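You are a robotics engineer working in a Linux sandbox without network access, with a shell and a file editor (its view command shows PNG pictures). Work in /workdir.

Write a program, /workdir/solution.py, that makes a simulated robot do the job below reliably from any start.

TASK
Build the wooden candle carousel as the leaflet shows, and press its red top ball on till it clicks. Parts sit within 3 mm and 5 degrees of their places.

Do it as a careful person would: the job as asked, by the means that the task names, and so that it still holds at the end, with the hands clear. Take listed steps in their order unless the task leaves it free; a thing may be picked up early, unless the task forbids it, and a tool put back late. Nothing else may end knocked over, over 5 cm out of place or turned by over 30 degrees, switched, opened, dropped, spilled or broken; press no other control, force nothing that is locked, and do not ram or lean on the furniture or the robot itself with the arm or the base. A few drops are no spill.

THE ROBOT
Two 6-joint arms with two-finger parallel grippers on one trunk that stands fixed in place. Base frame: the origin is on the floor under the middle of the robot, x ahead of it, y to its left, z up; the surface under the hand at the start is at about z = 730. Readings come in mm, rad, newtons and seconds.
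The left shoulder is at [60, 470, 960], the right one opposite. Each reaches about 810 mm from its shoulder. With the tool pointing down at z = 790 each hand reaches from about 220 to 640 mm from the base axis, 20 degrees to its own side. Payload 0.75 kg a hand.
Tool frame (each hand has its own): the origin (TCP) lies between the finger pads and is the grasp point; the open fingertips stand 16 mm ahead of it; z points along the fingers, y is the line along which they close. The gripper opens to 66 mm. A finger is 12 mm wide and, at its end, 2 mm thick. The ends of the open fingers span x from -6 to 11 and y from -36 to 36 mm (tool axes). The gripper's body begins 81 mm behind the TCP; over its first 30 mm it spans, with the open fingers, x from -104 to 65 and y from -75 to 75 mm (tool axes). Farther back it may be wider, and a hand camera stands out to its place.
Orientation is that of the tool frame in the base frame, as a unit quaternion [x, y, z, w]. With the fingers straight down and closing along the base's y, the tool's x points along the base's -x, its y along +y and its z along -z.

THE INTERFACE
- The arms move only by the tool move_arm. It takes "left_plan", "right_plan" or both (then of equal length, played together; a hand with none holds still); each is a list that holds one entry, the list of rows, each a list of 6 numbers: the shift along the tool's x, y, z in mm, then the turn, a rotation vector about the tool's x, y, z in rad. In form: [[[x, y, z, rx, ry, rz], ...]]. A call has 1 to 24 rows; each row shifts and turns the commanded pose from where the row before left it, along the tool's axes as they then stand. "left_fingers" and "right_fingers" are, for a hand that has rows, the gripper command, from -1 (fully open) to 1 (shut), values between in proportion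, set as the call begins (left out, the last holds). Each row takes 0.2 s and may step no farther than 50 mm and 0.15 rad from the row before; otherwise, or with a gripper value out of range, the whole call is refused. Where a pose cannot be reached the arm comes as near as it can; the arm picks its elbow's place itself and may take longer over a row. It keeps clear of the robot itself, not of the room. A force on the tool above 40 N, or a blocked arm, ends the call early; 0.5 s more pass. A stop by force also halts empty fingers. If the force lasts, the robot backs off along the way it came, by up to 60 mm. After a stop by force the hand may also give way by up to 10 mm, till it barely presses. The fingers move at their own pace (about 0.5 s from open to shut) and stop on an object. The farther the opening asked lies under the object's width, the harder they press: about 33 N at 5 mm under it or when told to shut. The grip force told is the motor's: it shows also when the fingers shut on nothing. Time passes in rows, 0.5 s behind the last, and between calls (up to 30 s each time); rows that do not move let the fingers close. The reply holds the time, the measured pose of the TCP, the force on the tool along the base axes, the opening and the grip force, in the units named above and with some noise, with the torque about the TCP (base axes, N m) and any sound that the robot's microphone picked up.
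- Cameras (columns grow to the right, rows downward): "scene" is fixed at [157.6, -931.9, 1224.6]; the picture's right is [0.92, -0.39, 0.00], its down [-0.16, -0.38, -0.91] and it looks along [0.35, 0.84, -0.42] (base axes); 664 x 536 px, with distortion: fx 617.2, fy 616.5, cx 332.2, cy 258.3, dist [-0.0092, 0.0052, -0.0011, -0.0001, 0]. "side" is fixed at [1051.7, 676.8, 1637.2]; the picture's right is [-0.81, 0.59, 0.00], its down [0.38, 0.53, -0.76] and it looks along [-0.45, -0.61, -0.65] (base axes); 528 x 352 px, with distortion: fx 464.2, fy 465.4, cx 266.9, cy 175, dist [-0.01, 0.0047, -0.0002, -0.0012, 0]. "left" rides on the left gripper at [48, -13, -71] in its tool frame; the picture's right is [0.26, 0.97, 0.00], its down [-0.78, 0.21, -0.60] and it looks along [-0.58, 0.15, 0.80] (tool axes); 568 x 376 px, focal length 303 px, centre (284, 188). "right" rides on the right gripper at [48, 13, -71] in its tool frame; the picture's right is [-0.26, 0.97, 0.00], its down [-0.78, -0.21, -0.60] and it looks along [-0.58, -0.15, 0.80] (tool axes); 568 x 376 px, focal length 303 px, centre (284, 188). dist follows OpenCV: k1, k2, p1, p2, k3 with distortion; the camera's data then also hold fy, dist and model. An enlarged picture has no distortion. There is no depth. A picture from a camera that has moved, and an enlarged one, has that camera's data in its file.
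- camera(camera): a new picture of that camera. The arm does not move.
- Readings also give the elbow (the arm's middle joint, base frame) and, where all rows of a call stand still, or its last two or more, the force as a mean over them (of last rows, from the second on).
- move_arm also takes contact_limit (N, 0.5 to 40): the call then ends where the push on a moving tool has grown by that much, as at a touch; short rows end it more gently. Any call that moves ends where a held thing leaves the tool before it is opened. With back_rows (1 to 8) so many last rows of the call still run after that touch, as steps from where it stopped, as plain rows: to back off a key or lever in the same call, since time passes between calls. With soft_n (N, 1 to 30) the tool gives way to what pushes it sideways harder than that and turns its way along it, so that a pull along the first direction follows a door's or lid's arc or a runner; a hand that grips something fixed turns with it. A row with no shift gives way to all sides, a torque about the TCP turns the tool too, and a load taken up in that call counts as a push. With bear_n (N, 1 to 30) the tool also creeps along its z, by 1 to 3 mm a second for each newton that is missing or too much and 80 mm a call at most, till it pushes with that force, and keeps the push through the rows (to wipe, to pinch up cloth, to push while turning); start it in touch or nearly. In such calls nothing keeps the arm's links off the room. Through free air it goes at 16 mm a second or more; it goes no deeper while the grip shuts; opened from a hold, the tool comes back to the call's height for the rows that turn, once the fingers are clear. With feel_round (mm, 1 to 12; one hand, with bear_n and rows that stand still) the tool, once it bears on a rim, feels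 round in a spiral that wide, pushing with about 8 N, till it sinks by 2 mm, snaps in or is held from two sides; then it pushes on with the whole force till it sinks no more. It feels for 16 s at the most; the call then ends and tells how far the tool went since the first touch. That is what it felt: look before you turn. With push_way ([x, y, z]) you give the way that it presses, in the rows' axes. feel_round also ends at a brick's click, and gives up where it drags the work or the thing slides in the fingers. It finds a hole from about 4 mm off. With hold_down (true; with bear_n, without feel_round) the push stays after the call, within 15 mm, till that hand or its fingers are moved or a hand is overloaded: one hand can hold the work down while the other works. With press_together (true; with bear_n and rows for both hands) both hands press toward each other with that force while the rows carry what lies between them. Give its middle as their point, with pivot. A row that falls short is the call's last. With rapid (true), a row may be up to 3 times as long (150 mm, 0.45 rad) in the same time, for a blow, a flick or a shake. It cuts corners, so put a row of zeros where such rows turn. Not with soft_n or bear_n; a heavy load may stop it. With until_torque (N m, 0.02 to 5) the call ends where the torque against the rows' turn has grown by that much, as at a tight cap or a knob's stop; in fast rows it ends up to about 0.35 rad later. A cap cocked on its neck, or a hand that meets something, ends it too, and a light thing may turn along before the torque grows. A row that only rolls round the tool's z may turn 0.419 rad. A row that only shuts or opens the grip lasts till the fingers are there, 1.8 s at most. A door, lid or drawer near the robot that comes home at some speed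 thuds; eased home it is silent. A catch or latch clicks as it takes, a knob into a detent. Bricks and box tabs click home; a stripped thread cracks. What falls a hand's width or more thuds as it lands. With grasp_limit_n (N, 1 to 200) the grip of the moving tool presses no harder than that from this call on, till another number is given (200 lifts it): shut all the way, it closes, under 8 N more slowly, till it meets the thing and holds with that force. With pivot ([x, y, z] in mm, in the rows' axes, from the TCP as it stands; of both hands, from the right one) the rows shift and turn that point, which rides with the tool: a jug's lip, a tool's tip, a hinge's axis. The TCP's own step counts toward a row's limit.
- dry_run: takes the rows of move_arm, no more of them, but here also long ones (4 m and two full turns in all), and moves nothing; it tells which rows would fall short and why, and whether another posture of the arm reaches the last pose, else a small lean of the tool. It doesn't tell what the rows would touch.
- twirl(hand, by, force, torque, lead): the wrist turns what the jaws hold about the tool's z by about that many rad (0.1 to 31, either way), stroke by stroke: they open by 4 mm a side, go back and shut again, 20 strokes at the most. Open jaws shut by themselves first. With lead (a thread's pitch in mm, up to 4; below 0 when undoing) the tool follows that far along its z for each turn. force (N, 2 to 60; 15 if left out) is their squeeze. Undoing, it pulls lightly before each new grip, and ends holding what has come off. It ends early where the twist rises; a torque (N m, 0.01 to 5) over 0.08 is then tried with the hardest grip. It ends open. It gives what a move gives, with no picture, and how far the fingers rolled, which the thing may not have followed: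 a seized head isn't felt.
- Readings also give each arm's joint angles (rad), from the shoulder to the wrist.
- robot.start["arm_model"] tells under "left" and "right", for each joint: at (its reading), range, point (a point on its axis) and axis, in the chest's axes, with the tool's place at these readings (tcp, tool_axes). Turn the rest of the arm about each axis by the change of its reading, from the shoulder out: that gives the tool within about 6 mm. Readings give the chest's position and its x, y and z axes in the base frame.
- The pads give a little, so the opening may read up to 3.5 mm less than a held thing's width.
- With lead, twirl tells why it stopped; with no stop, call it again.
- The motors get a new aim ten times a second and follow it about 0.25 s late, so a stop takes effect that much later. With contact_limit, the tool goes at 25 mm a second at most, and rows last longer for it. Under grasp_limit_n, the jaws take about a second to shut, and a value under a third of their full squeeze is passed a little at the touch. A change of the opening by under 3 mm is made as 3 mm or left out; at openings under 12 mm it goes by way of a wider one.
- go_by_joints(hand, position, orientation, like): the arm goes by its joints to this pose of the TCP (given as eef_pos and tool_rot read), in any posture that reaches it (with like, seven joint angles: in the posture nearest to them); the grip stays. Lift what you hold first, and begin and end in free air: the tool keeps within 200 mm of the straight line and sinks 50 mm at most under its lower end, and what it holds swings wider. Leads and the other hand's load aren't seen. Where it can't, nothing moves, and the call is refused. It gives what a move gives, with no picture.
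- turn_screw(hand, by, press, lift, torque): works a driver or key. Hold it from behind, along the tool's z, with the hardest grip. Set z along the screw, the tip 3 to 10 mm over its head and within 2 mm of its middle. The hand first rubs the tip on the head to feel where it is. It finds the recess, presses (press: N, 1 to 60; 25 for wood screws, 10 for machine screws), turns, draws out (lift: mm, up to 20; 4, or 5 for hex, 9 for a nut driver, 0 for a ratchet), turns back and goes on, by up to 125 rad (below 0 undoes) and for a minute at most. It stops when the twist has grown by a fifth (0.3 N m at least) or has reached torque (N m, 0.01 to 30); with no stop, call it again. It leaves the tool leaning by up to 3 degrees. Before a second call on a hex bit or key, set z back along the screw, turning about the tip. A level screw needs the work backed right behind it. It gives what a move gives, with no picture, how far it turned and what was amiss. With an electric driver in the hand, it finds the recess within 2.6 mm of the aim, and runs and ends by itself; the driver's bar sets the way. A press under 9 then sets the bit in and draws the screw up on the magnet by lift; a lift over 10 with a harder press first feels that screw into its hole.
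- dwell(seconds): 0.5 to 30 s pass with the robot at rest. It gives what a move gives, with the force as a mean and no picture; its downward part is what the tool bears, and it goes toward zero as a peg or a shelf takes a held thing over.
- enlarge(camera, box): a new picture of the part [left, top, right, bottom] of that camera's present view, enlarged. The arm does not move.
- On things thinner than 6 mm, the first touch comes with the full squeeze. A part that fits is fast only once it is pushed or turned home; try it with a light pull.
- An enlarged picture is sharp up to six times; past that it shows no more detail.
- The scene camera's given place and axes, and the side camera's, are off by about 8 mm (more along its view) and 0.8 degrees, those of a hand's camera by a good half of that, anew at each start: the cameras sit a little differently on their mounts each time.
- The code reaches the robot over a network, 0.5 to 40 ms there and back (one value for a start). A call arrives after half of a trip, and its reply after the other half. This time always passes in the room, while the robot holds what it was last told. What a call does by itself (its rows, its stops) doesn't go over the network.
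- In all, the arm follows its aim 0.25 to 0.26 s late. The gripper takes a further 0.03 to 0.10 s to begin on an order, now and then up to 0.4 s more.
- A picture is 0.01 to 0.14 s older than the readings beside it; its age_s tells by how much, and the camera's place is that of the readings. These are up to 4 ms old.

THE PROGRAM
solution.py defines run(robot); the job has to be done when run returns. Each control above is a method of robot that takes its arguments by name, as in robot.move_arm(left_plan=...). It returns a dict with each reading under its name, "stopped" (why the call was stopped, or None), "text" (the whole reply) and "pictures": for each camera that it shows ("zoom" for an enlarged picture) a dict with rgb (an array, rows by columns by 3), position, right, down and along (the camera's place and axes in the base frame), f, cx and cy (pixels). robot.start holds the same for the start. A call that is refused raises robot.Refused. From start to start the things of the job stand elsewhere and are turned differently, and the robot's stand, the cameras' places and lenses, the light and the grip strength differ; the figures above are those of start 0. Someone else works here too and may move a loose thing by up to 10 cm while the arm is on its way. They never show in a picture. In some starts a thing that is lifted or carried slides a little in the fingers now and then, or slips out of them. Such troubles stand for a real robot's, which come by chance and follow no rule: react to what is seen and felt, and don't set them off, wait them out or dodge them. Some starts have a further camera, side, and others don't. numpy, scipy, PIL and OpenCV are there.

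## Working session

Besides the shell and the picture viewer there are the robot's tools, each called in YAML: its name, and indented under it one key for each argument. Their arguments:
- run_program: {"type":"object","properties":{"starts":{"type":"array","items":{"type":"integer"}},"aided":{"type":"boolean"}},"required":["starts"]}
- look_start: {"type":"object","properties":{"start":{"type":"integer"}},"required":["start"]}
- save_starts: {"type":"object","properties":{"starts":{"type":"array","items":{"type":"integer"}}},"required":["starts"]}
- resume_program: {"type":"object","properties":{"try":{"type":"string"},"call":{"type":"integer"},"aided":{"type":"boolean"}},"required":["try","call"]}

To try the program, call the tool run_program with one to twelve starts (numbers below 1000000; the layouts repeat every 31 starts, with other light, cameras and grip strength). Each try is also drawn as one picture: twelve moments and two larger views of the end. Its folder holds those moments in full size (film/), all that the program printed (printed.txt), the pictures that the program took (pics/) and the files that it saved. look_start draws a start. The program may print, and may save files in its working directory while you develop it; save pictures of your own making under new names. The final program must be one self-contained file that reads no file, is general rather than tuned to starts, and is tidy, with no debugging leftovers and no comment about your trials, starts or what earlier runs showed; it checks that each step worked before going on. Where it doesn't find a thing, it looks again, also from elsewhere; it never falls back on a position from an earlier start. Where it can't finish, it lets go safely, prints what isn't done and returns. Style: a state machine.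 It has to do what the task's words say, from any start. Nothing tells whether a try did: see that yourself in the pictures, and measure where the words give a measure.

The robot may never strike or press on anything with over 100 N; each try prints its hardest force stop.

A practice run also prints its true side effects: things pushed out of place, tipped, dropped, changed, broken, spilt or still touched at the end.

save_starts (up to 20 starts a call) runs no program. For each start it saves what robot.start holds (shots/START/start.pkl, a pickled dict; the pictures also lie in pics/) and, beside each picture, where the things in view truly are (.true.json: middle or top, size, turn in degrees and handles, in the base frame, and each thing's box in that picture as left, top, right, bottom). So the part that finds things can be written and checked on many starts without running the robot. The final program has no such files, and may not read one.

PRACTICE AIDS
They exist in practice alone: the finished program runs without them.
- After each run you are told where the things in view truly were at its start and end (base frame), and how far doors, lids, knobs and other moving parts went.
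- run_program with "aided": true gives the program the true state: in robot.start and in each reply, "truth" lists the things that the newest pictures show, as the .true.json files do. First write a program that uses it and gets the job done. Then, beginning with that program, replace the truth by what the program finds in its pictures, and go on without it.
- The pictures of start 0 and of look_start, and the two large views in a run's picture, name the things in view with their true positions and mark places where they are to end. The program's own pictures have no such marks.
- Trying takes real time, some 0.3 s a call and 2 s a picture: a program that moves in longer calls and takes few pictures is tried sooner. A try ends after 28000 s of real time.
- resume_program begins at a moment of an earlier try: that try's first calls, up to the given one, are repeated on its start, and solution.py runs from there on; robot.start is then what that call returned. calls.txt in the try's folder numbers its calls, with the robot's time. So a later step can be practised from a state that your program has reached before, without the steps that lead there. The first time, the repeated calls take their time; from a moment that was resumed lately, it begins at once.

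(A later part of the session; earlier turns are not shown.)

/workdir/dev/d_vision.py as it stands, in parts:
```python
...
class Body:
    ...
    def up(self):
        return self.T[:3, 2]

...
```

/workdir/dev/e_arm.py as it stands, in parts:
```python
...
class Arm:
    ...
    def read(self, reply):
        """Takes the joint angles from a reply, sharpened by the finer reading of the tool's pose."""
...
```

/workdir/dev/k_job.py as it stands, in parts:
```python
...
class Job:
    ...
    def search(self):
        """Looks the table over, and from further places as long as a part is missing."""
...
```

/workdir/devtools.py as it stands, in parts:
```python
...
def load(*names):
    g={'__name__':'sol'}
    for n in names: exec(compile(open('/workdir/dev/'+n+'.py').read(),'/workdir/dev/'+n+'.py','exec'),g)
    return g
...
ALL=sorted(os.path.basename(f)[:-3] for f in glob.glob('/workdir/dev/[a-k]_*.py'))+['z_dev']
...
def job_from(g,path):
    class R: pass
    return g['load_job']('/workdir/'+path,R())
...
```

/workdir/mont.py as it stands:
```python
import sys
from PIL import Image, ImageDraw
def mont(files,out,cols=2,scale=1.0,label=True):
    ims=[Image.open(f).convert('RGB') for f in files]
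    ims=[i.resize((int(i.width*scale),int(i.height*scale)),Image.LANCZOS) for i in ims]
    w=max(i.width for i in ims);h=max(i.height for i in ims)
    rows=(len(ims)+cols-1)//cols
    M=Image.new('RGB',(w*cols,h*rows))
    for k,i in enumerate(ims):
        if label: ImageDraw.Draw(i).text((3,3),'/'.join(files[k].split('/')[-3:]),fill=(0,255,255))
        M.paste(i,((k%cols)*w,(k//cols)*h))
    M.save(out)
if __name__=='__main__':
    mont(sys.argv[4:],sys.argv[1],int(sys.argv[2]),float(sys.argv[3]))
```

View /workdir/tmp/m.jpg

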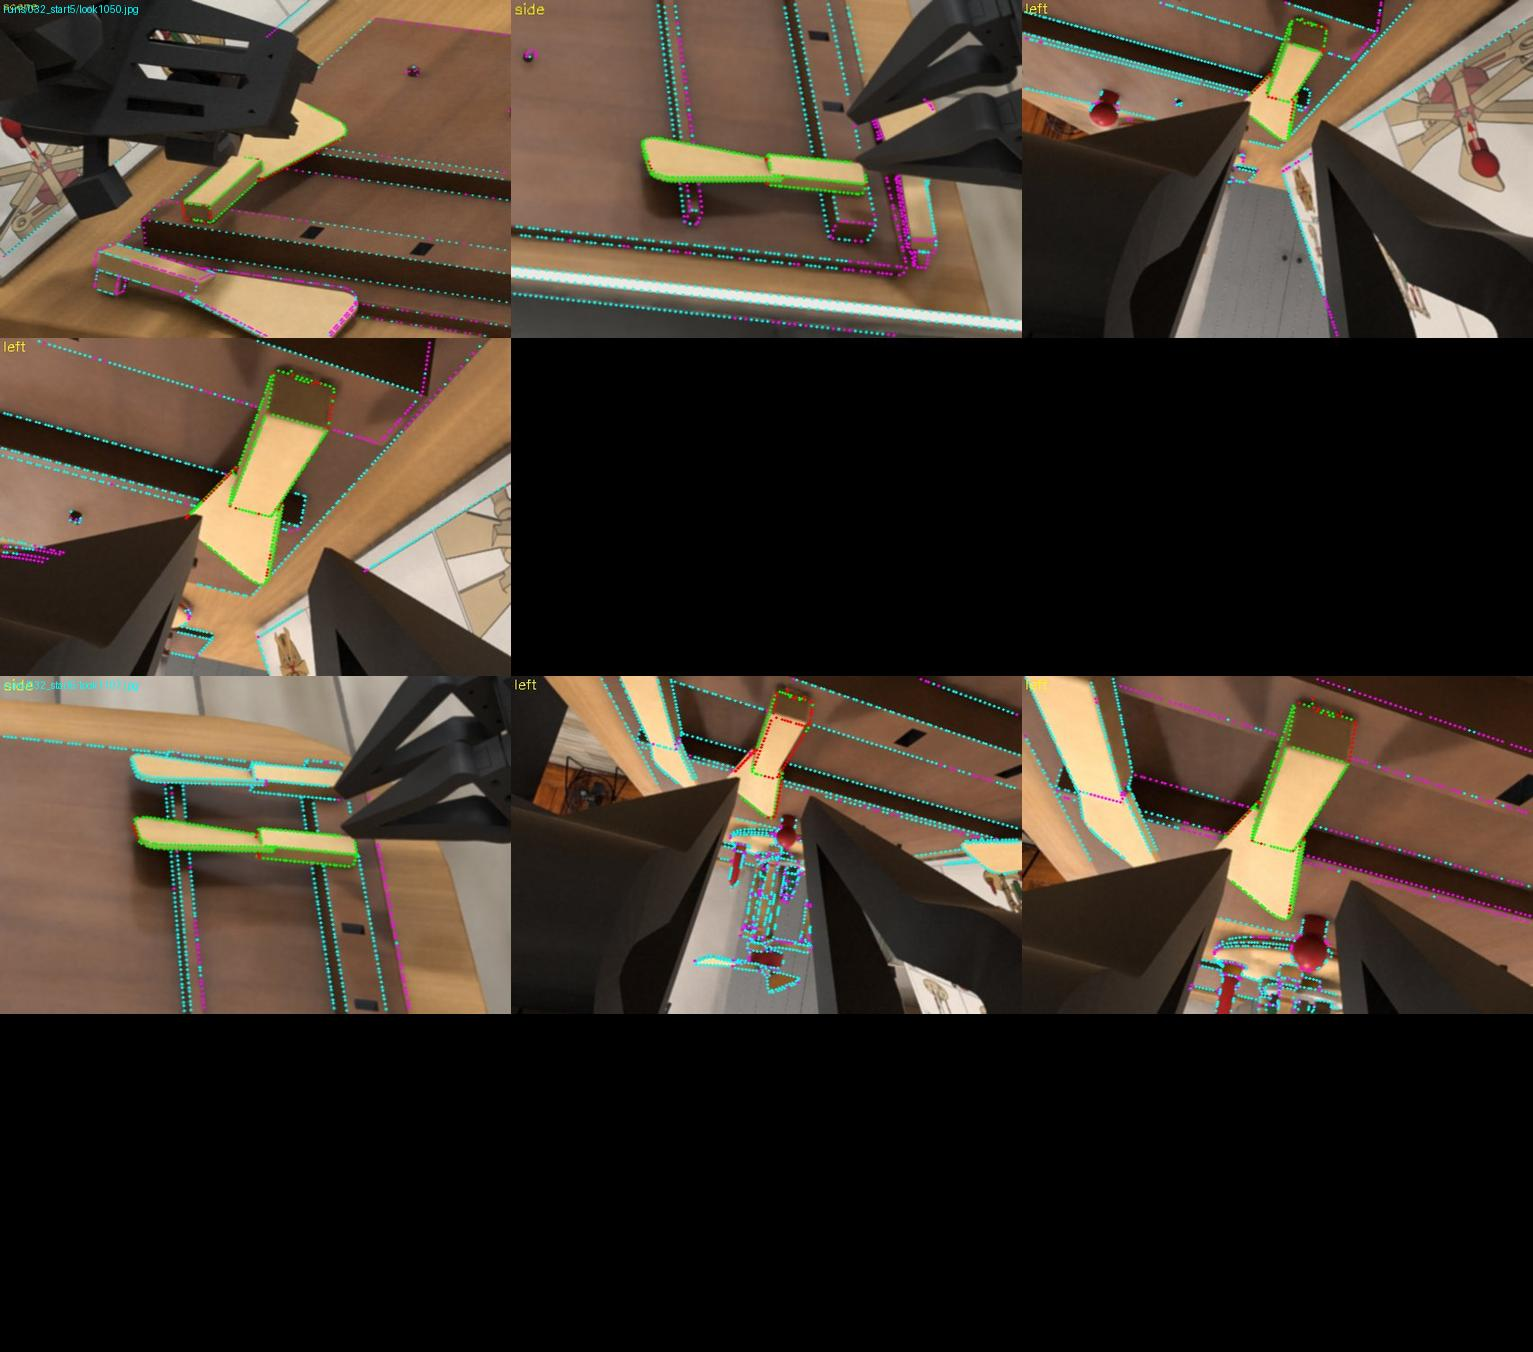

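```bash
cd /workdir && cat devtools.py | head -60; cat > tmp/v1.py <<'EOF'
from devtools import *
import glob,re
g=load(*ALL)
for run in ['032_start5','032_start2','024_start17']:
    log=open(f'runs/{run}/log.txt').read()
    for f in sorted(glob.glob(f'runs/{run}/ck*_fetch.pkl')):
        job=job_from(g,f)
        h=job.plan
        if h.part.name!='vane': continue
        c=int(re.search(r'ck(\d+)',f)[1])
        w=[m for m in re.findall(r'\[(\d+) .*width ([\d.]+)',log) if int(m[0])>=c][0]
        tip=g['apply'](h.T,np.array([[-1.4,0,16],[8.4,0,16]]))
        print(run,c,h.arm.hand,'pad',g['apply'](h.T,h.pad).round(1),'tips',tip[:,[0,2]].round(1).tolist(),'z',h.T[:3,2].round(2),'width',w[1],'up',h.part.up.round(2))
EOF
./py tmp/v1.py
```

```text
import pickle,glob,sys,time,os
import numpy as np, cv2
np.set_printoptions(suppress=True,linewidth=200,precision=3)
def load(*names):
    g={'__name__':'sol'}
    for n in names: exec(compile(open('/workdir/dev/'+n+'.py').read(),'/workdir/dev/'+n+'.py','exec'),g)
    return g
def camT(p):
    T=np.eye(4);R=np.c_[p['right'],p['down'],p['along']];U,_,V=np.linalg.svd(R);T[:3,:3]=U@V;T[:3,3]=p['position'];return T
def draw(g,view,bodies,others=None,scale=1,text='',crop=None):
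    im=np.clip(view.rgb,0,255).astype(np.uint8)[...,::-1].copy()
    im=cv2.resize(im,None,fx=scale,fy=scale,interpolation=cv2.INTER_CUBIC)
    for c in g['contours']([view],bodies,bodies if others is None else others,600):
        c.scan(4);ok=((abs(c.offset)<1.0)&(c.merit>0.25)).any(1)
        for u,o in zip(c.origin,ok): cv2.circle(im,tuple((((u+0.5)*scale-0.5)*16).astype(int)),16,(255,255,0) if o else (255,0,255),-1,cv2.LINE_AA,4)
    cv2.putText(im,text,(3,14),0,0.5,(0,255,255),1)
    return im
def sheet(ims,out,cols=3):
    h=max(i.shape[0] for i in ims);w=max(i.shape[1] for i in ims);rows=(len(ims)+cols-1)//cols
    M=np.zeros((rows*h,cols*w,3),np.uint8)
    for k,i in enumerate(ims): M[k//cols*h:k//cols*h+i.shape[0],k%cols*w:k%cols*w+i.shape[1]]=i
    cv2.imwrite(out,M)
ALL=sorted(os.path.basename(f)[:-3] for f in glob.glob('/workdir/dev/[a-k]_*.py'))+['z_dev']
def room_from(g,start,path=None):
    """Room rebuilt from a survey pickle, with its views."""
    path=path or sorted(glob.glob(f'/workdir/runs/*_start{start}/log.pkl'))[-1]
    d=pickle.load(open(path,'rb'))
    class R: pass
    r=R();r.start=pickle.load(open(f'/workdir/shots/{start}/start.pkl','rb'))
    room=g['Room'](r);B=g['Body']
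    cams=[B(n,None,T) for n,T in d['cams']];room.fixed=[c for c in cams if c.name not in g['HANDS']]
    bodies=[B(n,g['SHAPES'][n],T) for n,T in d['bodies']]
    room.base=bodies[0];room.furniture={b.name:b for b in bodies[1:4]}
    for a,(e,db,m,q) in zip(room.arms,d['arms']): a.errors,a.doubt,a.mount,a.q=e,db,m,q;a.command=q.copy()
    views=[]
    for c,rgb,f,centre,screen in d['views']:
        v=g['View'](dict(rgb=rgb,f=f,cx=centre[0]+.5,cy=centre[1]+.5),cams[c]);v.rgb=rgb.astype(np.float32);v.screen=screen.astype(np.float32);views.append(v)
    return room,views
def job_from(g,path):
    class R: pass
    return g['load_job']('/workdir/'+path,R())
def saved_views(g,room,run,numbers):
    """Views of saved pictures, with camera priors; hand cameras placed by the room's calibration."""
    import json
    views,priors,cams=[],[],{}
    for n in numbers:
        d=json.load(open(f'/workdir/runs/{run}/pics/{n:03d}_zoom.json'));d['rgb']=cv2.imread(f'/workdir/runs/{run}/pics/{n:03d}_zoom.png')[...,::-1]
        T=g['picture_pose'](d);name=None
        for k,l in room.lenses.items():
            if k not in g['HANDS'] and np.linalg.norm(T[:3,3]-l['position'])<1: name=k
        if name:
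            if name not in cams:
                cams[name]=g['Body'](name,None,[f for f in room.fixed if f.name==name][0].T);priors.append(g['Prior'](cams[name],.4,.002,room.base.p))
        else:
            for a in room.arms:
                if a.hand in cams and np.linalg.norm(cams[a.hand].raw-T[:3,3])<1: name=a.hand
            if name is None:
                a=[a for a in room.arms if a.hand not in cams][0];name=a.hand
                st=pickle.load(open('/workdir/shots/0/start.pkl','rb'))
                m=g['inv'](g['pose'](st[a.hand+'_eef_pos'],g['Rotation'].from_quat(st[a.hand+'_tool_rot']).as_matrix()))@g['picture_pose'](st['pictures'][a.hand])
032_start5 917 left pad [25.   0.   4.7] tips [[18.4, 3.1], [26.9, -1.8]] z [-0.5   0.   -0.87] width 10.9 up [ 0.01 -0.01  1.  ]
032_start5 979 left pad [25.   0.   4.7] tips [[18.4, 3.1], [26.9, -1.8]] z [-0.5   0.   -0.87] width 11.4 up [ 0.01 -0.01  1.  ]
032_start5 1045 left pad [35.   0.   4.7] tips [[41.8, 4.8], [34.9, -2.1]] z [ 0.71  0.   -0.71] width 14.4 up [ 0.01 -0.01  1.  ]
032_start5 1103 left pad [35.   0.   4.7] tips [[41.8, 4.8], [34.9, -2.1]] z [ 0.71  0.   -0.71] width 14.2 up [ 0.01 -0.02  1.  ]Traceback (most recent call last):
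  File "/workdir/tmp/v1.py", line 7, in <module>
    job=job_from(g,f)
  File "/workdir/devtools.py", line 41, in job_from
    return g['load_job']('/workdir/'+path,R())
           ~~~~~~~~~~~~~^^^^^^^^^^^^^^^^^^^^^^
  File "/workdir/dev/z_dev.py", line 99, in load_job
    return U(open(path, 'rb')).load()
           ~~~~~~~~~~~~~~~~~~~~~~~~^^
TypeError: Stopped.__init__() missing 1 required positional argument: 'arm'
```

```bash
cd /workdir && ./py mont.py tmp/m.jpg 1 1.0 runs/032_start5/look1115.jpg; V="review" W=200 ./lg 032_start2 608 150 | grep -v "step" | cut -c1-190
```

```text
608 look frame 0.91 sc0.90/1289 le0.91/888 le0.92/2367 ri0.89/762 ri0.90/1731 low 0.82/800 rack tray sd [0.21 0.27 0.08]
608 built [0.1 -0.2 0.2 -0.1 -0.0 -0.1] True
608 ===== choose
608 plan candle 11.04 right 38 0.0
608 ===== fetch
613 look candle 0.98 sc0.97/280 si0.98/180 ri1.00/108 ri1.00/194 low 0.62/2486 stand tray sd [0.15 0.28 0.34]
615 at grasp [0.4 0.3 -0.1 0.2 0.1 -0.1]
616 width 12.8 of 13.9
621 look candle 0.96 sc0.98/325 si0.96/188 ri0.97/116 ri0.94/182 low 0.73/2449 stand tray sd [0.16 0.36 0.29]
622 ===== carry
622 carry inf 10.45 -68
622 ===== hand_over
630 look candle 0.59 sc0.98/573 le0.25/336 le0.23/579 ri0.97/120 ri0.89/209 low 0.63/1496 stand tray sd [0.27 0.32 0.26]
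633 at grasp [0.1 -0.5 0.1 -0.5 0.3 0.2]
634 width 12.8 of 13.9
641 look candle 0.46 sc0.14/429 le0.90/338 le0.81/415 ri0.06/136 ri0.10/282 low 0.61/1381 stand tray sd [0.4 0.6 0.75]
641 SETBACK the candle is not in the left hand as it should be
641 ===== recover
647 look candle 0.59 sc0.15/439 le0.91/335 le0.80/419 low 0.60/1266 stand tray sd [0.48 0.96 0.65]
647 ===== carry
647 carry 2.11 2.11 None
647 ===== fit
654 look candle 0.68 si0.56/136 le0.99/353 le0.97/415 ri0.00/64 ri0.00/243 low 0.28/536 tree sd [0.42 0.64 0.38]
654   seen [-4.2 3.7 -0.0 4.2 3.1 -0.6] 5.56 30.61 host tilt 0.0
669 look candle 0.67 si0.09/172 le0.94/323 le0.97/424 ri0.00/28 ri0.03/140 low 0.41/724 leaflet sd [0.53 0.76 0.26]
669   seen [-0.1 0.5 -0.0 6.9 4.3 -0.9] 0.49 21.52 host tilt 0.0
676 look candle 0.55 si0.43/140 le0.54/307 le0.59/353 ri0.00/0 ri0.67/48 low 0.46/760 leaflet sd [0.32 0.47 0.72]
676   seen [-0.1 0.2 -0.0 -3.4 -2.2 -2.5] 0.22 9.68 host tilt 0.0
679 push 3
686 look candle 0.57 si0.53/136 le0.58/284 le0.55/331 ri0.00/0 ri0.82/44 low 0.47/751 leaflet sd [0.26 0.41 0.66]
686   seen [-0.2 -0.0 0.0 -1.3 -2.1 1.2] 0.15 8.64 host tilt 0.0
688 push 6
695 look candle 0.61 si0.58/144 le0.59/290 le0.61/330 ri0.00/0 ri0.80/40 low 0.44/747 leaflet sd [0.26 0.4 0.61]
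695   seen [-0.3 -0.2 0.0 0.7 -1.0 1.2] 0.32 8.15 host tilt 0.0
697 push 12
704 look candle 0.61 si0.56/144 le0.60/295 le0.57/336 ri0.00/0 ri0.93/60 low 0.41/750 leaflet sd [0.25 0.4 0.57]
704   seen [-0.1 0.3 -0.0 0.3 -2.7 -0.6] 0.27 8.43 host tilt 0.0
706 push 22
713 look candle 0.64 si0.54/148 le0.58/268 le0.65/330 ri0.83/24 ri0.89/76 low 0.43/684 leaflet sd [0.25 0.38 0.47]
713   seen [0.3 -0.2 0.0 1.4 -4.8 -1.4] 0.3 8.85 host tilt 0.0
721 look candle 0.66 si0.61/152 le0.59/261 le0.66/328 ri0.00/0 ri1.00/72 low 0.43/645 leaflet sd [0.26 0.38 0.52]
721   seen [-0.2 -0.4 0.0 1.6 -0.3 1.6] 0.41 8.75 host tilt 0.0
728 look candle 0.59 si0.54/156 le0.63/266 le0.59/323 ri0.00/0 ri0.58/68 low 0.44/678 leaflet sd [0.31 0.42 0.63]
728   seen [0.0 -0.0 0.0 1.0 0.3 0.5] 0.04 9.17 host tilt 0.0
735 look candle 0.61 si0.59/148 le0.57/277 le0.55/325 ri0.83/24 ri0.91/85 low 0.45/698 leaflet sd [0.3 0.39 0.6]
735   seen [-0.2 -0.4 0.0 -0.8 -0.8 1.1] 0.47 8.33 host tilt 0.0
742 look candle 0.65 si0.63/140 le0.66/271 le0.62/325 ri0.00/0 ri0.84/76 low 0.48/654 leaflet sd [0.28 0.38 0.55]
742   seen [-0.2 -0.1 0.0 0.2 -0.3 -0.1] 0.19 8.45 host tilt 0.0
749 look candle 0.61 si0.58/152 le0.65/266 le0.59/317 ri0.00/0 ri0.65/80 low 0.46/664 leaflet sd [0.27 0.41 0.59]
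749   seen [-0.2 -0.2 0.0 1.8 0.1 1.1] 0.24 8.8 host tilt 0.0
756 look candle 0.57 si0.56/156 le0.60/270 le0.60/316 ri0.83/24 ri0.34/93 low 0.47/686 leaflet sd [0.3 0.42 0.6]
756   seen [-0.3 -0.5 0.0 -0.2 -0.0 0.7] 0.56 8.68 host tilt 0.0
763 look candle 0.65 si0.59/148 le0.61/267 le0.63/308 ri0.83/24 ri0.87/89 low 0.48/691 leaflet sd [0.3 0.39 0.55]
763   seen [0.2 -0.1 0.0 -1.0 -1.6 0.8] 0.28 8.18 host tilt 0.0
770 look candle 0.66 si0.61/132 le0.72/256 le0.59/323 ri1.00/24 ri0.71/85 low 0.48/646 leaflet sd [0.3 0.41 0.72]
770   seen [-0.8 0.4 0.0 1.6 0.9 0.0] 0.88 9.1 host tilt 0.0
777 look candle 0.68 si0.62/148 le0.65/267 le0.65/327 ri0.88/32 ri0.82/114 low 0.49/702 leaflet sd [0.3 0.4 0.6]
777   seen [-0.2 0.0 0.0 -0.9 -0.9 1.4] 0.23 8.41 host tilt 0.0
779 SETBACK the candle does not go in
779 ===== recover
786 look candle 0.90 si0.68/136 le0.97/326 le0.92/434 low 0.22/326 tree sd [0.36 0.61 0.36]
786 ===== carry
786 carry 4.17 4.17 None
786 ===== fit
792 look candle 0.71 si0.61/124 le0.91/326 le0.99/363 ri0.13/60 ri0.02/166 low 0.33/524 tree sd [0.31 0.46 0.29]
792   seen [1.4 -1.5 0.0 -0.1 -0.5 0.0] 2.07 32.87 host tilt 0.0
803 look candle 0.66 si0.26/152 le0.84/314 le0.81/359 ri0.00/0 ri0.13/96 low 0.46/426 tree sd [0.4 0.51 0.3]
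803   seen [-3.5 3.5 -0.0 10.3 6.8 -0.2] 4.96 21.33 host tilt 0.0
813 look candle 0.44 si0.02/192 le0.65/292 le0.59/314 ri0.00/0 ri0.14/89 low 0.54/664 leaflet sd [0.36 0.48 0.37]
813 SETBACK the candle is not in the left hand as it should be
813 ===== recover
814 ===== put_aside
820 look candle 0.51 sc0.11/380 le0.78/294 le0.71/358 low 0.74/753 hub sd [0.42 0.71 0.69]
823 SETBACK the candle had to be laid down
823 ===== recover
824 ===== search
863 missing []
863 ===== choose
863 plan candle 5.66 left -75 0.0
863 ===== fetch
867 look candle 0.95 sc0.89/452 le1.00/288 le0.99/476 low 0.80/1226 rack tray sd [0.15 0.24 0.14]
872 at grasp [2.9 -0.5 3.6 -0.7 -0.3 0.2]
873 width 12.8 of 13.9
877 raised? 0.47 0.75 [-1.7 -0.9 -0.5]
877 look candle 0.63 sc0.23/351 le0.86/308 le0.83/382 low 0.55/346 hub sd [0.29 0.32 0.39]
878 ===== carry
878 carry 1.24 1.24 None
878 ===== fit
885 look candle 0.85 le0.97/297 ri0.87/152 ri0.77/504 low 0.82/676 post sd [0.36 0.28 0.3]
885   seen [1.9 -2.9 0.0 -1.6 -0.7 0.1] 3.46 22.64 host tilt 0.0
891 look candle 0.83 le0.99/297 ri0.92/148 ri0.70/505 low 0.76/660 post sd [0.37 0.28 0.3]
891   seen [-1.0 -0.2 0.0 0.1 0.1 -0.3] 1.0 15.78 host tilt 0.0
897 look candle 0.90 le0.99/303 ri0.90/124 ri0.83/457 low 0.78/656 post sd [0.37 0.26 0.27]
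```

View /workdir/tmp/m.jpg

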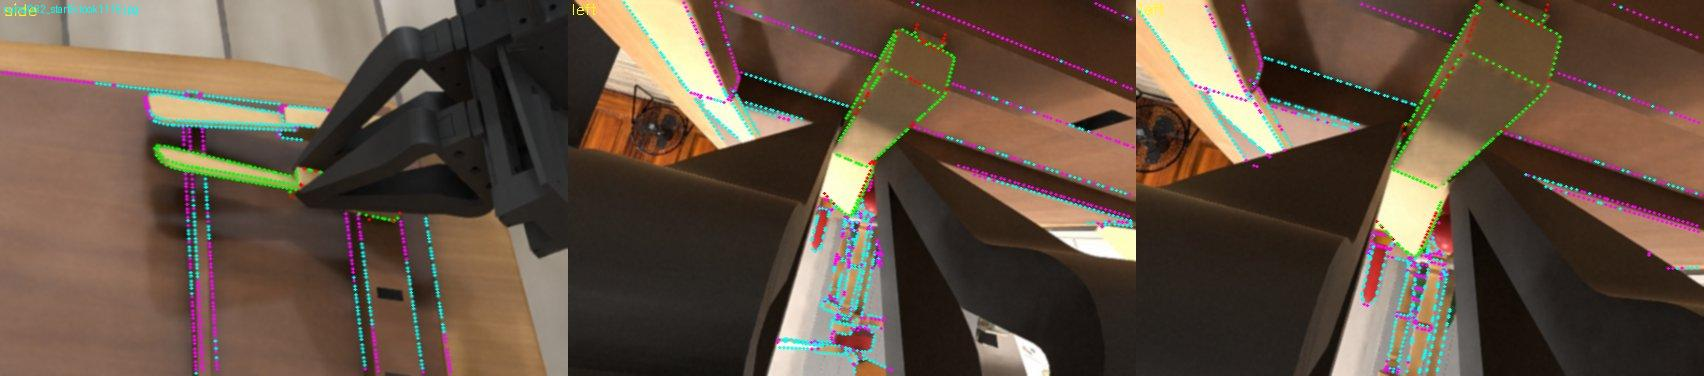

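```bash
cd /workdir && ./py mont.py tmp/m.jpg 1 0.85 runs/032_start2/look0630.jpg runs/032_start2/look0641.jpg runs/032_start2/look0654.jpg
```

```text
(no output)
```

View /workdir/tmp/m.jpg

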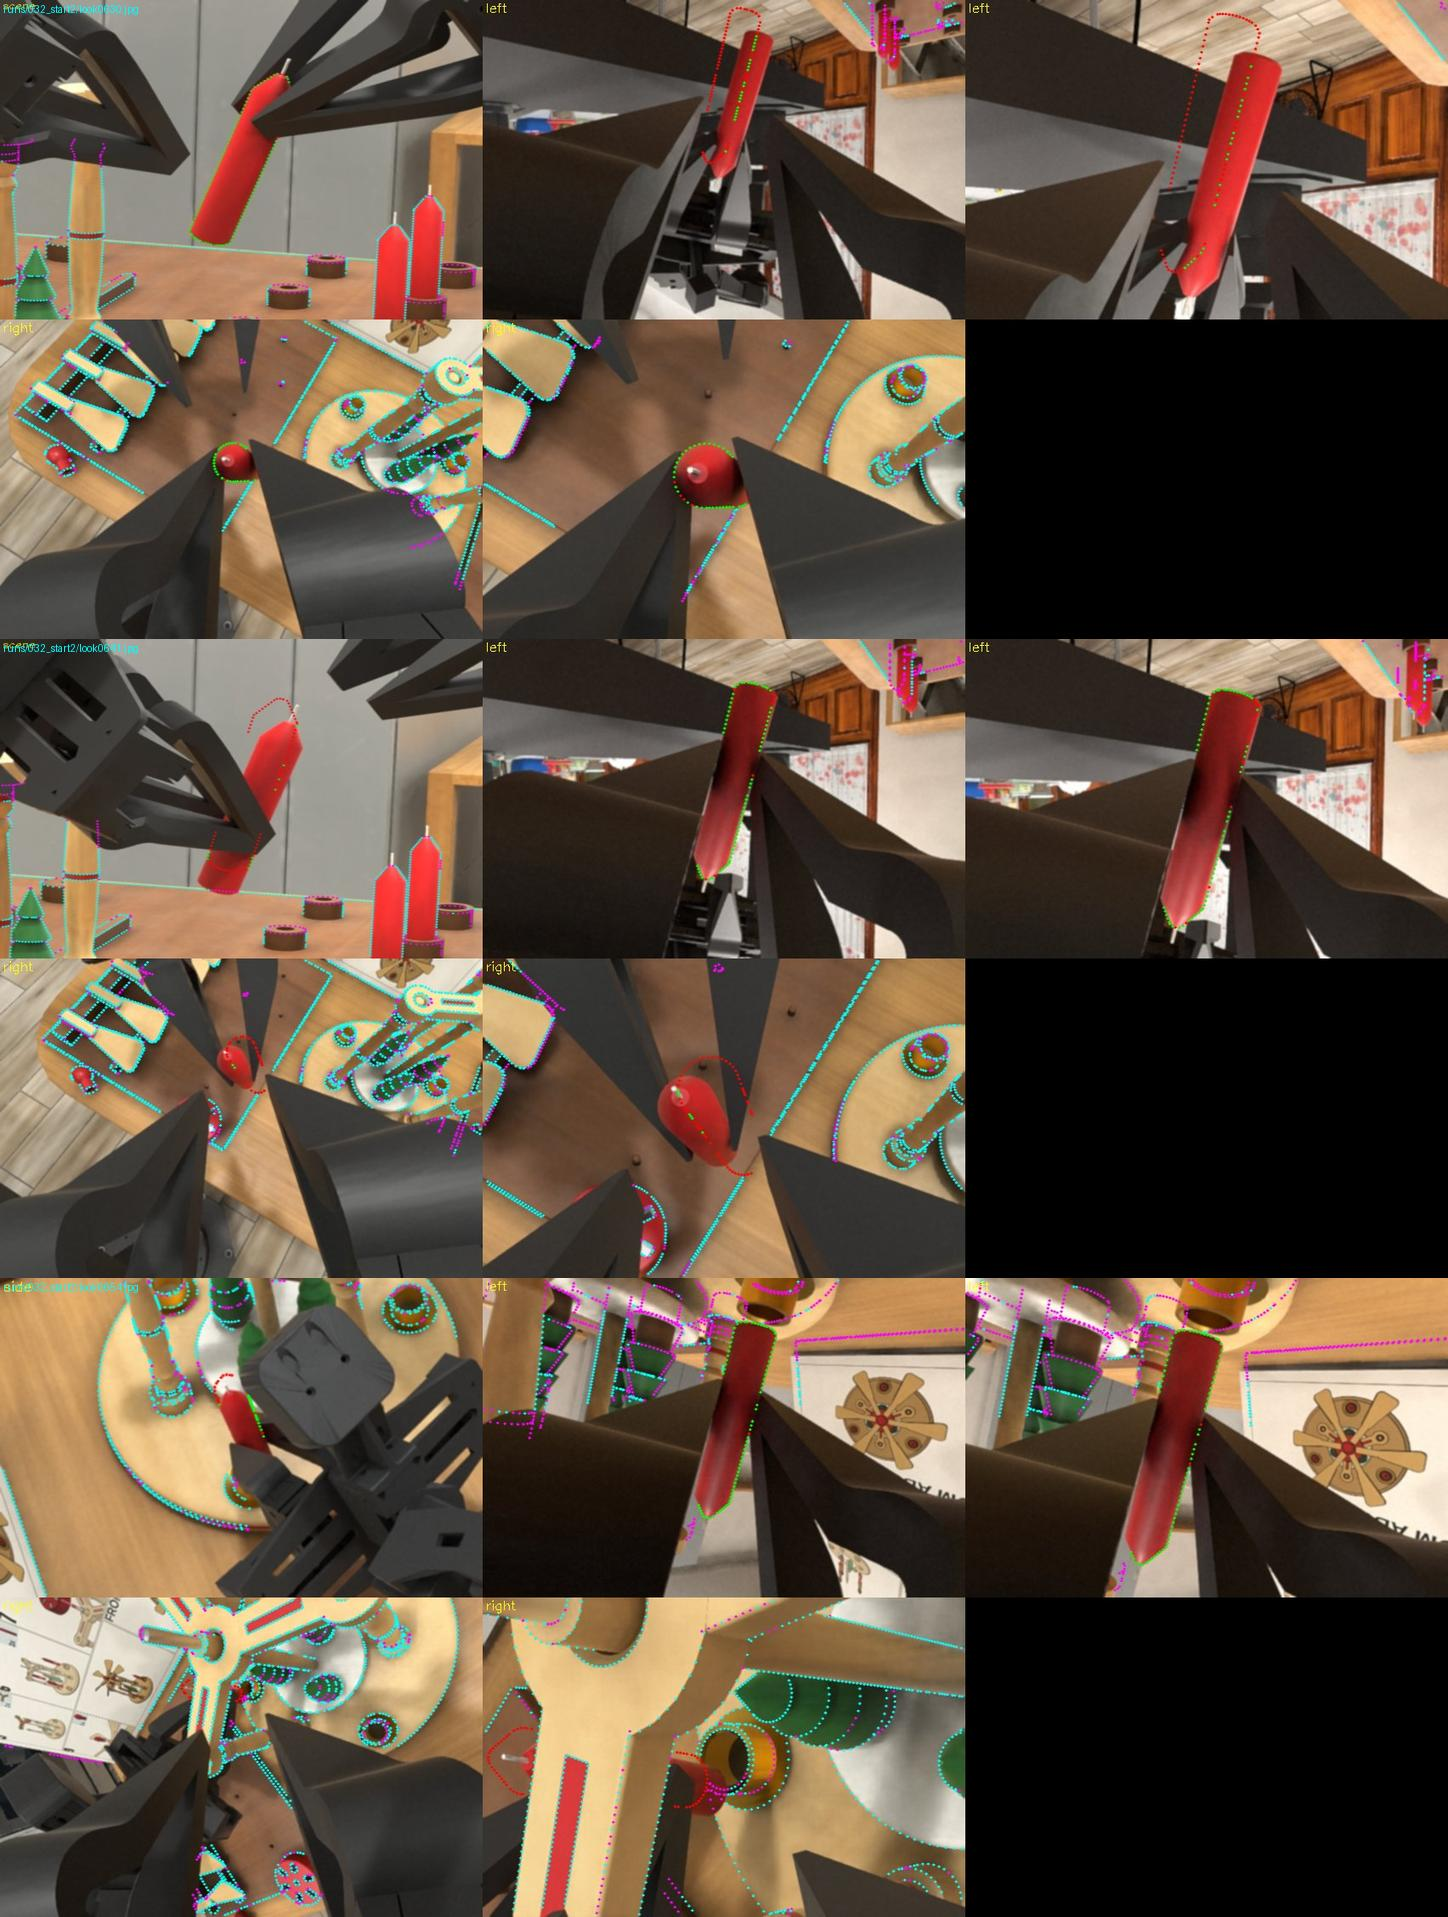

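```bash
cd /workdir && cat dev/d_vision.py
```

```text
# ---------------------------------------------------------------- vision

GONE, FOUND, SURE = 0.35, 0.5, 0.68      # shares of a thing's edges that the pictures bear out
RING = np.array([polar(1.02, a) for a in np.arange(14) * np.pi / 7])


class Body:
    """Something with a pose in the room: a part, a piece of furniture or a camera."""

    def __init__(self, name, shape, T):
        self.name, self.shape, self.T = name, shape, np.array(T)
        self.spread = None                             # covariance of the pose after the latest fit
        self.place = None                              # where a part is built in

    @property
    def p(self):
        return self.T[:3, 3]

    @property
    def up(self):
        return self.T[:3, 2]

    @property
    def middle(self):
        return self.p if self.shape is None else apply(self.T, self.shape.middle)


class Prior:
    """How far a body, and what rides on it, may lie from where it is now: spreads in mm and rad, about a point."""

    def __init__(self, body, shift, tilt, about=None, axes=np.eye(3), riders=()):
        self.body, self.T, self.group = body, body.T.copy(), [body, *riders]
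        self.about = np.array(body.middle if about is None else about)
        self.root = np.kron(np.eye(2), axes) * np.r_[shift * np.ones(3), tilt * np.ones(3)]

    def put(self, T):
        change = T @ inv(self.body.T)
        for body in self.group:
            body.T = tidy(change @ body.T)


def rises(v, low, high):
    return np.clip((v - low) / (high - low), 0, 1)


def suits(rgb, paint):
    """How well each colour suits a paint, from 0 to 1."""
    r, g, b = np.moveaxis(rgb, -1, 0) + 2.0
    top, gr, bg = np.maximum(np.maximum(r, g), b), g / r, b / g
    if paint == WOOD:
        return rises(top, 45, 75) * rises(gr, 0.55, 0.66) * rises(gr, 1.1, 1.02) * np.maximum(rises(bg, 0.95, 0.87), rises(g, 225, 245))
    if paint == PALE:
        return rises(r, 150, 190) * rises(b / r, 0.47, 0.55) * rises(b / r, 0.8, 0.72)
    if paint == BRASS:
        return rises(top, 25, 45) * rises(bg, 0.9, 0.75) * rises(gr, 0.35, 0.5)
    if paint == WHITE:
        return rises(top, 70, 110) * rises(b / r, 0.6, 0.72)
    if paint == BLACK:
        return rises(top, 105, 70) * rises(b / r, 0.5, 0.65) * rises(gr, 1.4, 1.25)
    if paint == GREEN:
        return rises(gr, 1.1, 1.35) * rises(bg, 0.95, 0.82)
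    if paint == RED:
        glare = rises(gr, 0.74, 0.66) * rises(bg, 0.88, 0.95)
        return np.maximum(rises(gr, 0.58, 0.47) * rises(bg, 0.62, 0.78), glare) * rises(r, 35, 55)
    return np.ones_like(top)


class View:
    """One picture, the camera (a Body: x right, y down, z ahead) that took it, and the spheres in its way."""

    def __init__(self, picture, camera, spheres=np.zeros((0, 4))):
        self.camera, self.f = camera, picture["f"]
        self.centre = np.array([picture["cx"], picture["cy"]]) - 0.5
        self.rgb = cv2.GaussianBlur(np.asarray(picture["rgb"], np.float32), (0, 0), 0.9)
        self.size = np.array(self.rgb.shape[1::-1])
        self._edge_distance, self._paint = None, {}
        self.screen = np.full(self.rgb.shape[:2], np.inf, np.float32)
        rays = spheres[:, :3] - camera.p
        far = np.linalg.norm(rays, axis=1)
        opening = np.arcsin(np.minimum((spheres[:, 3] + 1.2) / far, 1))
        for k in np.argsort(-far):
            if opening[k] < 1 and angle_between(rays[k], camera.up) + opening[k] < 1.5:
                rim = camera.p + apply(pose(R=swing(Z, rays[k])), RING * np.tan(opening[k]) + Z) * far[k]
                cv2.fillConvexPoly(self.screen, self.project(rim)[0].round().astype(np.int32), float(rays[k] @ camera.up))

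    def project(self, points):
        local = (points - self.camera.p) @ self.camera.T[:3, :3]
        depth = np.maximum(local[..., 2], 1.0)
        return self.centre + self.f * local[..., :2] / depth[..., None], depth

    def rays(self, uv):
        uv = (np.asarray(uv, float) - self.centre) / self.f
        return np.concatenate([uv, np.ones(uv.shape[:-1] + (1,))], -1) @ self.camera.T[:3, :3].T

    def on_level(self, uv, z):
        rays = self.rays(uv)
        return self.camera.p + rays * ((z - self.camera.p[2]) / rays[..., 2:])

    def covers(self, body):
        """Whether some of the body may lie in the picture."""
        uv, depth = self.project(body.middle)
        radius = body.shape.radius
        return depth < 2 * radius or np.all(abs(uv - self.size / 2) < self.size / 2 + 1.5 * self.f * radius / depth)

    def cell(self, uv, depth):
        """Row and column of each pixel, and whether a point at that depth can be seen there."""
        col, row = np.moveaxis(np.clip(uv + 0.5, 0, self.size - 1).astype(int), -1, 0)
        return row, col, np.all((uv > 2) & (uv < self.size - 3), -1) & (self.screen[row, col] > depth)

    def paint(self, paint):
        if paint not in self._paint:
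            self._paint[paint] = suits(self.rgb, paint)
        return self._paint[paint]

    def edge_distance(self):
        """For 8 directions, each pixel's distance from the nearest edge that faces that way."""
        if self._edge_distance is None:
            image = cv2.GaussianBlur(self.rgb, (0, 0), 1.0)
            gx, gy = cv2.Sobel(image, cv2.CV_32F, 1, 0), cv2.Sobel(image, cv2.CV_32F, 0, 1)
            best = np.argmax(gx * gx + gy * gy, 2)[..., None]
            gx, gy = np.take_along_axis(gx, best, 2)[..., 0], np.take_along_axis(gy, best, 2)[..., 0]
            edges = cv2.Canny(gx.astype(np.int16), gy.astype(np.int16), 11, 22, L2gradient=True) > 0
            way = np.arctan2(gy, gx)
            self._edge_distance = np.array([
                cv2.distanceTransform((~(edges & (abs(wrap(way - k * np.pi / 8, np.pi)) < 0.33))).astype(np.uint8), cv2.DIST_L2, 3)
                for k in range(8)])
        return self._edge_distance


class Contour:
    """The edges of a body that a view should show, sampled about evenly."""

    def __init__(self, view, body, others=(), count=300):
        self.view, self.body = view, body
        eye = apply(inv(body.T), view.camera.p)
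        local, tangent, length, paint, faint = body.shape.showing(eye)
        points = apply(body.T, local)
        uv, depth = view.project(points)
        run = (view.project(points + 0.01 * tangent @ body.T[:3, :3].T)[0] - uv) * 100
        length = length * np.linalg.norm(run, axis=1)
        keep = np.flatnonzero(view.cell(uv, depth)[2] & (depth > 20))
        spacing = max(4.0, length[keep].sum() / count / 1.5)
        keep = keep[np.diff(np.r_[0, np.floor(np.cumsum(length[keep]) / spacing)]) > 0]
        keep = keep[~body.shape.hides(eye, local[keep], -0.12)]
        for other in others:
            if other is not body and len(keep):
                back = inv(other.T)
                keep = keep[~other.shape.hides(apply(back, view.camera.p), apply(back, points[keep]), 0.6)]
        self.local, self.depth, self.paint, self.faint = local[keep], depth[keep], paint[keep], faint[keep]
        self.normal = unit(run[keep]) @ [[0, 1], [-1, 0]]
        if GREEN in self.paint:                        # a tier hardly shows against the tier behind it
            beyond = view.camera.p + view.rays(uv[keep] + self.normal * view.f / self.depth[:, None]) * (self.depth[:, None] + 60)
            self.faint |= body.shape.hides(eye, apply(inv(body.T), beyond))
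        self.span = np.maximum(length[keep], spacing)

    def __len__(self):
        return len(self.local)

    def scan(self, reach):
        """Looks along each normal for edges: the few best offsets from the present place, and their merits."""
        view = self.view
        self.origin = view.project(apply(self.body.T, self.local))[0]
        offsets = np.arange(-reach - 4, reach + 5)
        line = self.origin[:, None] + offsets[:, None] * self.normal[:, None]
        side = (self.normal @ [[0, 1], [-1, 0]])[:, None]
        strips = [cv2.remap(view.rgb, (line + k * side).astype(np.float32), None, cv2.INTER_LINEAR,
                            borderMode=cv2.BORDER_REPLICATE) for k in (-1.5, 0, 1.5)]
        strip = sum(strips) / 3
        across = np.linalg.norm(strip[:, 2:] - strip[:, :-2], axis=2) / 2
        lengthwise = np.linalg.norm(strips[2] - strips[0], axis=2)[:, 1:-1] / 3
        before, here, after = across[:, 2:-4], across[:, 3:-3], across[:, 4:-2]
        row, col, seen = view.cell(line, self.depth[:, None])
        fits = np.empty(row.shape)
        for paint in np.unique(self.paint):
            fits[self.paint == paint] = suits(strip[self.paint == paint], paint)
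        fits = np.maximum(fits[:, :-8], fits[:, 2:-6])
        merit = ((here > before) & (here >= after) & (here > 1.2)) * here / (here + 4.0)
        merit *= np.clip(1.6 - 2 * lengthwise[:, 3:-3] / (here + 0.5), 0, 1) * (0.1 + 0.9 * fits) * seen[:, 4:-4]
        offset = offsets[4:-4] + 0.5 * (before - after) / np.minimum(before - 2 * here + after, -1e-6)
        best = np.argsort(-merit, 1)[:, :4]
        self.merit = np.take_along_axis(merit, best, 1)
        self.offset = np.where(self.merit > 0, np.take_along_axis(offset, best, 1), 0)

    def match(self, spread):
        """For each sample its world point, the miss (px) of the likeliest edge, and that match's weight."""
        points = apply(self.body.T, self.local)
        moved = np.einsum("ij,ij->i", self.view.project(points)[0] - self.origin, self.normal)
        miss = self.offset - moved[:, None]
        weight = self.merit / (1 + (miss / spread) ** 2) ** 2
        pick = np.arange(len(self)), np.argmax(self.merit / (1 + (miss / spread) ** 2), 1)
        return points, miss[pick], weight[pick]

    def slopes(self, points, about):
        """How each sample moves along its normal as the body is nudged about a point."""
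        R, view = self.view.camera.T[:3, :3], self.view
        local = (points - view.camera.p) @ R
        lean = -np.einsum("ij,ij->i", self.normal, local[:, :2]) / local[:, 2]
        g = (np.c_[self.normal, lean] * (view.f / local[:, 2:])) @ R.T
        return np.c_[g, np.cross(points - about, g)]

    def agreement(self, within=1.6):
        """Length (px) of the clear edges that are found where they should be, and of all of them."""
        self.scan(4)
        found = ((abs(self.offset) < within) & (self.merit > 0.25)).any(1)
        span = self.span * np.where(self.faint, 0.3, 1)
        return np.array([span[found].sum(), span.sum()])

    def rate(self, poses, spread):
        """How well the picture suits the body at each of many poses near its present one, from 0 to 1."""
        view = self.view
        uv = view.project(apply(poses, self.local))[0]
        way = np.round(np.arctan2(self.normal[:, 1], self.normal[:, 0]) * 8 / np.pi).astype(int) % 8
        row, col, seen = view.cell(uv, self.depth)
        near = 1 / (1 + (view.edge_distance()[way, row, col] / spread) ** 2)
        row, col, _ = view.cell(uv - 3 * self.normal, 0)
        for paint in np.unique(self.paint):
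            own = self.paint == paint
            near[:, own] *= 0.2 + 0.8 * view.paint(paint)[row[:, own], col[:, own]]
        score = np.where(seen, near, 0.2)
        weight = np.where(self.faint, 0.4, 1)
        return score @ weight / weight.sum()


def contours(views, bodies, others, count=300):
    found = [Contour(view, body, others, count) for view in views for body in bodies if view.covers(body)]
    return [c for c in found if len(c) >= 6]


def refine(views, bodies, priors, others=(), reaches=(10, 5, 3)):
    """Moves the bodies and cameras that have priors until the edges of `bodies` match the pictures."""
    slot = {body: slice(6 * k, 6 * k + 6) for k, prior in enumerate(priors) for body in prior.group}
    info = np.eye(6 * len(priors))
    for reach in reaches:
        seen = contours(views, bodies, others)
        for contour in seen:
            contour.scan(reach)
        for spread in np.geomspace(reach * 0.7, max(reach * 0.25, 0.7), 4):
            info, pull = np.zeros_like(info), np.zeros(len(info))
            for prior in priors:
                k, stiff = slot[prior.body], np.linalg.inv(prior.root @ prior.root.T)
                info[k, k] += stiff
                pull[k] -= stiff @ step_between(prior.T, prior.body.T, prior.about)
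            pivots = {body: apply(p.body.T @ inv(p.T), p.about) for p in priors for body in p.group}
            for contour in seen:
                points, miss, weight = contour.match(spread)
                weight = weight * np.where(contour.faint, 0.4, 1) / (4.0 * (1 + spread / 2))
                J = np.zeros((len(miss), len(info)))
                for body, sign in ((contour.body, 1), (contour.view.camera, -1)):
                    if body in slot:
                        J[:, slot[body]] += sign * contour.slopes(points, pivots[body])
                info += J.T @ (J * weight[:, None])
                pull += J.T @ (weight * miss)
            step = np.linalg.solve(info, pull)
            for prior in priors:
                prior.put(nudged(prior.body.T, step[slot[prior.body]], pivots[prior.body]))
    spreads = np.linalg.inv(info)
    for prior in priors:
        prior.body.spread = spreads[slot[prior.body], slot[prior.body]]


def agreement(views, bodies, others=()):
    """The share of the bodies' edges that the pictures bear out, and their length in px."""
    found, length = sum((c.agreement() for c in contours(views, bodies, others)), np.zeros(2))
    return found / max(length, 1.0), length


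def hunt(views, bodies, prior, others=(), draws=1200):
    """Moves one body or camera to the best place within its prior, by drawing ever closer guesses."""
    rng = np.random.default_rng(0)
    prior.put(prior.T)
    seen = contours(views, bodies, others, 110)
    if not seen:
        return 0.0
    sway = max(np.sqrt(np.mean(np.sum((c.slopes(apply(c.body.T, c.local), prior.about) @ prior.root) ** 2, 1))) for c in seen)
    steps, width = rng.normal(size=(draws, 6)), 1.0
    while True:
        change = nudged(np.eye(4), steps @ prior.root.T, prior.about)
        if prior.body.shape is None:
            change = inv(change)
        spread = max(sway * width / 5, 2.0)
        score = sum(len(c) * c.rate(change @ c.body.T, spread) for c in seen) / sum(map(len, seen))
        order = np.argsort(0.003 * np.sum(steps ** 2, 1) - score)
        if sway * width < 5:
            prior.put(nudged(prior.T, prior.root @ steps[order[0]], prior.about))
            return score[order[0]]
        width *= 0.45
        kept = steps[order[:16]]
        steps = np.vstack([kept, np.repeat(kept, draws // 40, 0) + width * rng.normal(size=(16 * (draws // 40), 6))])
```

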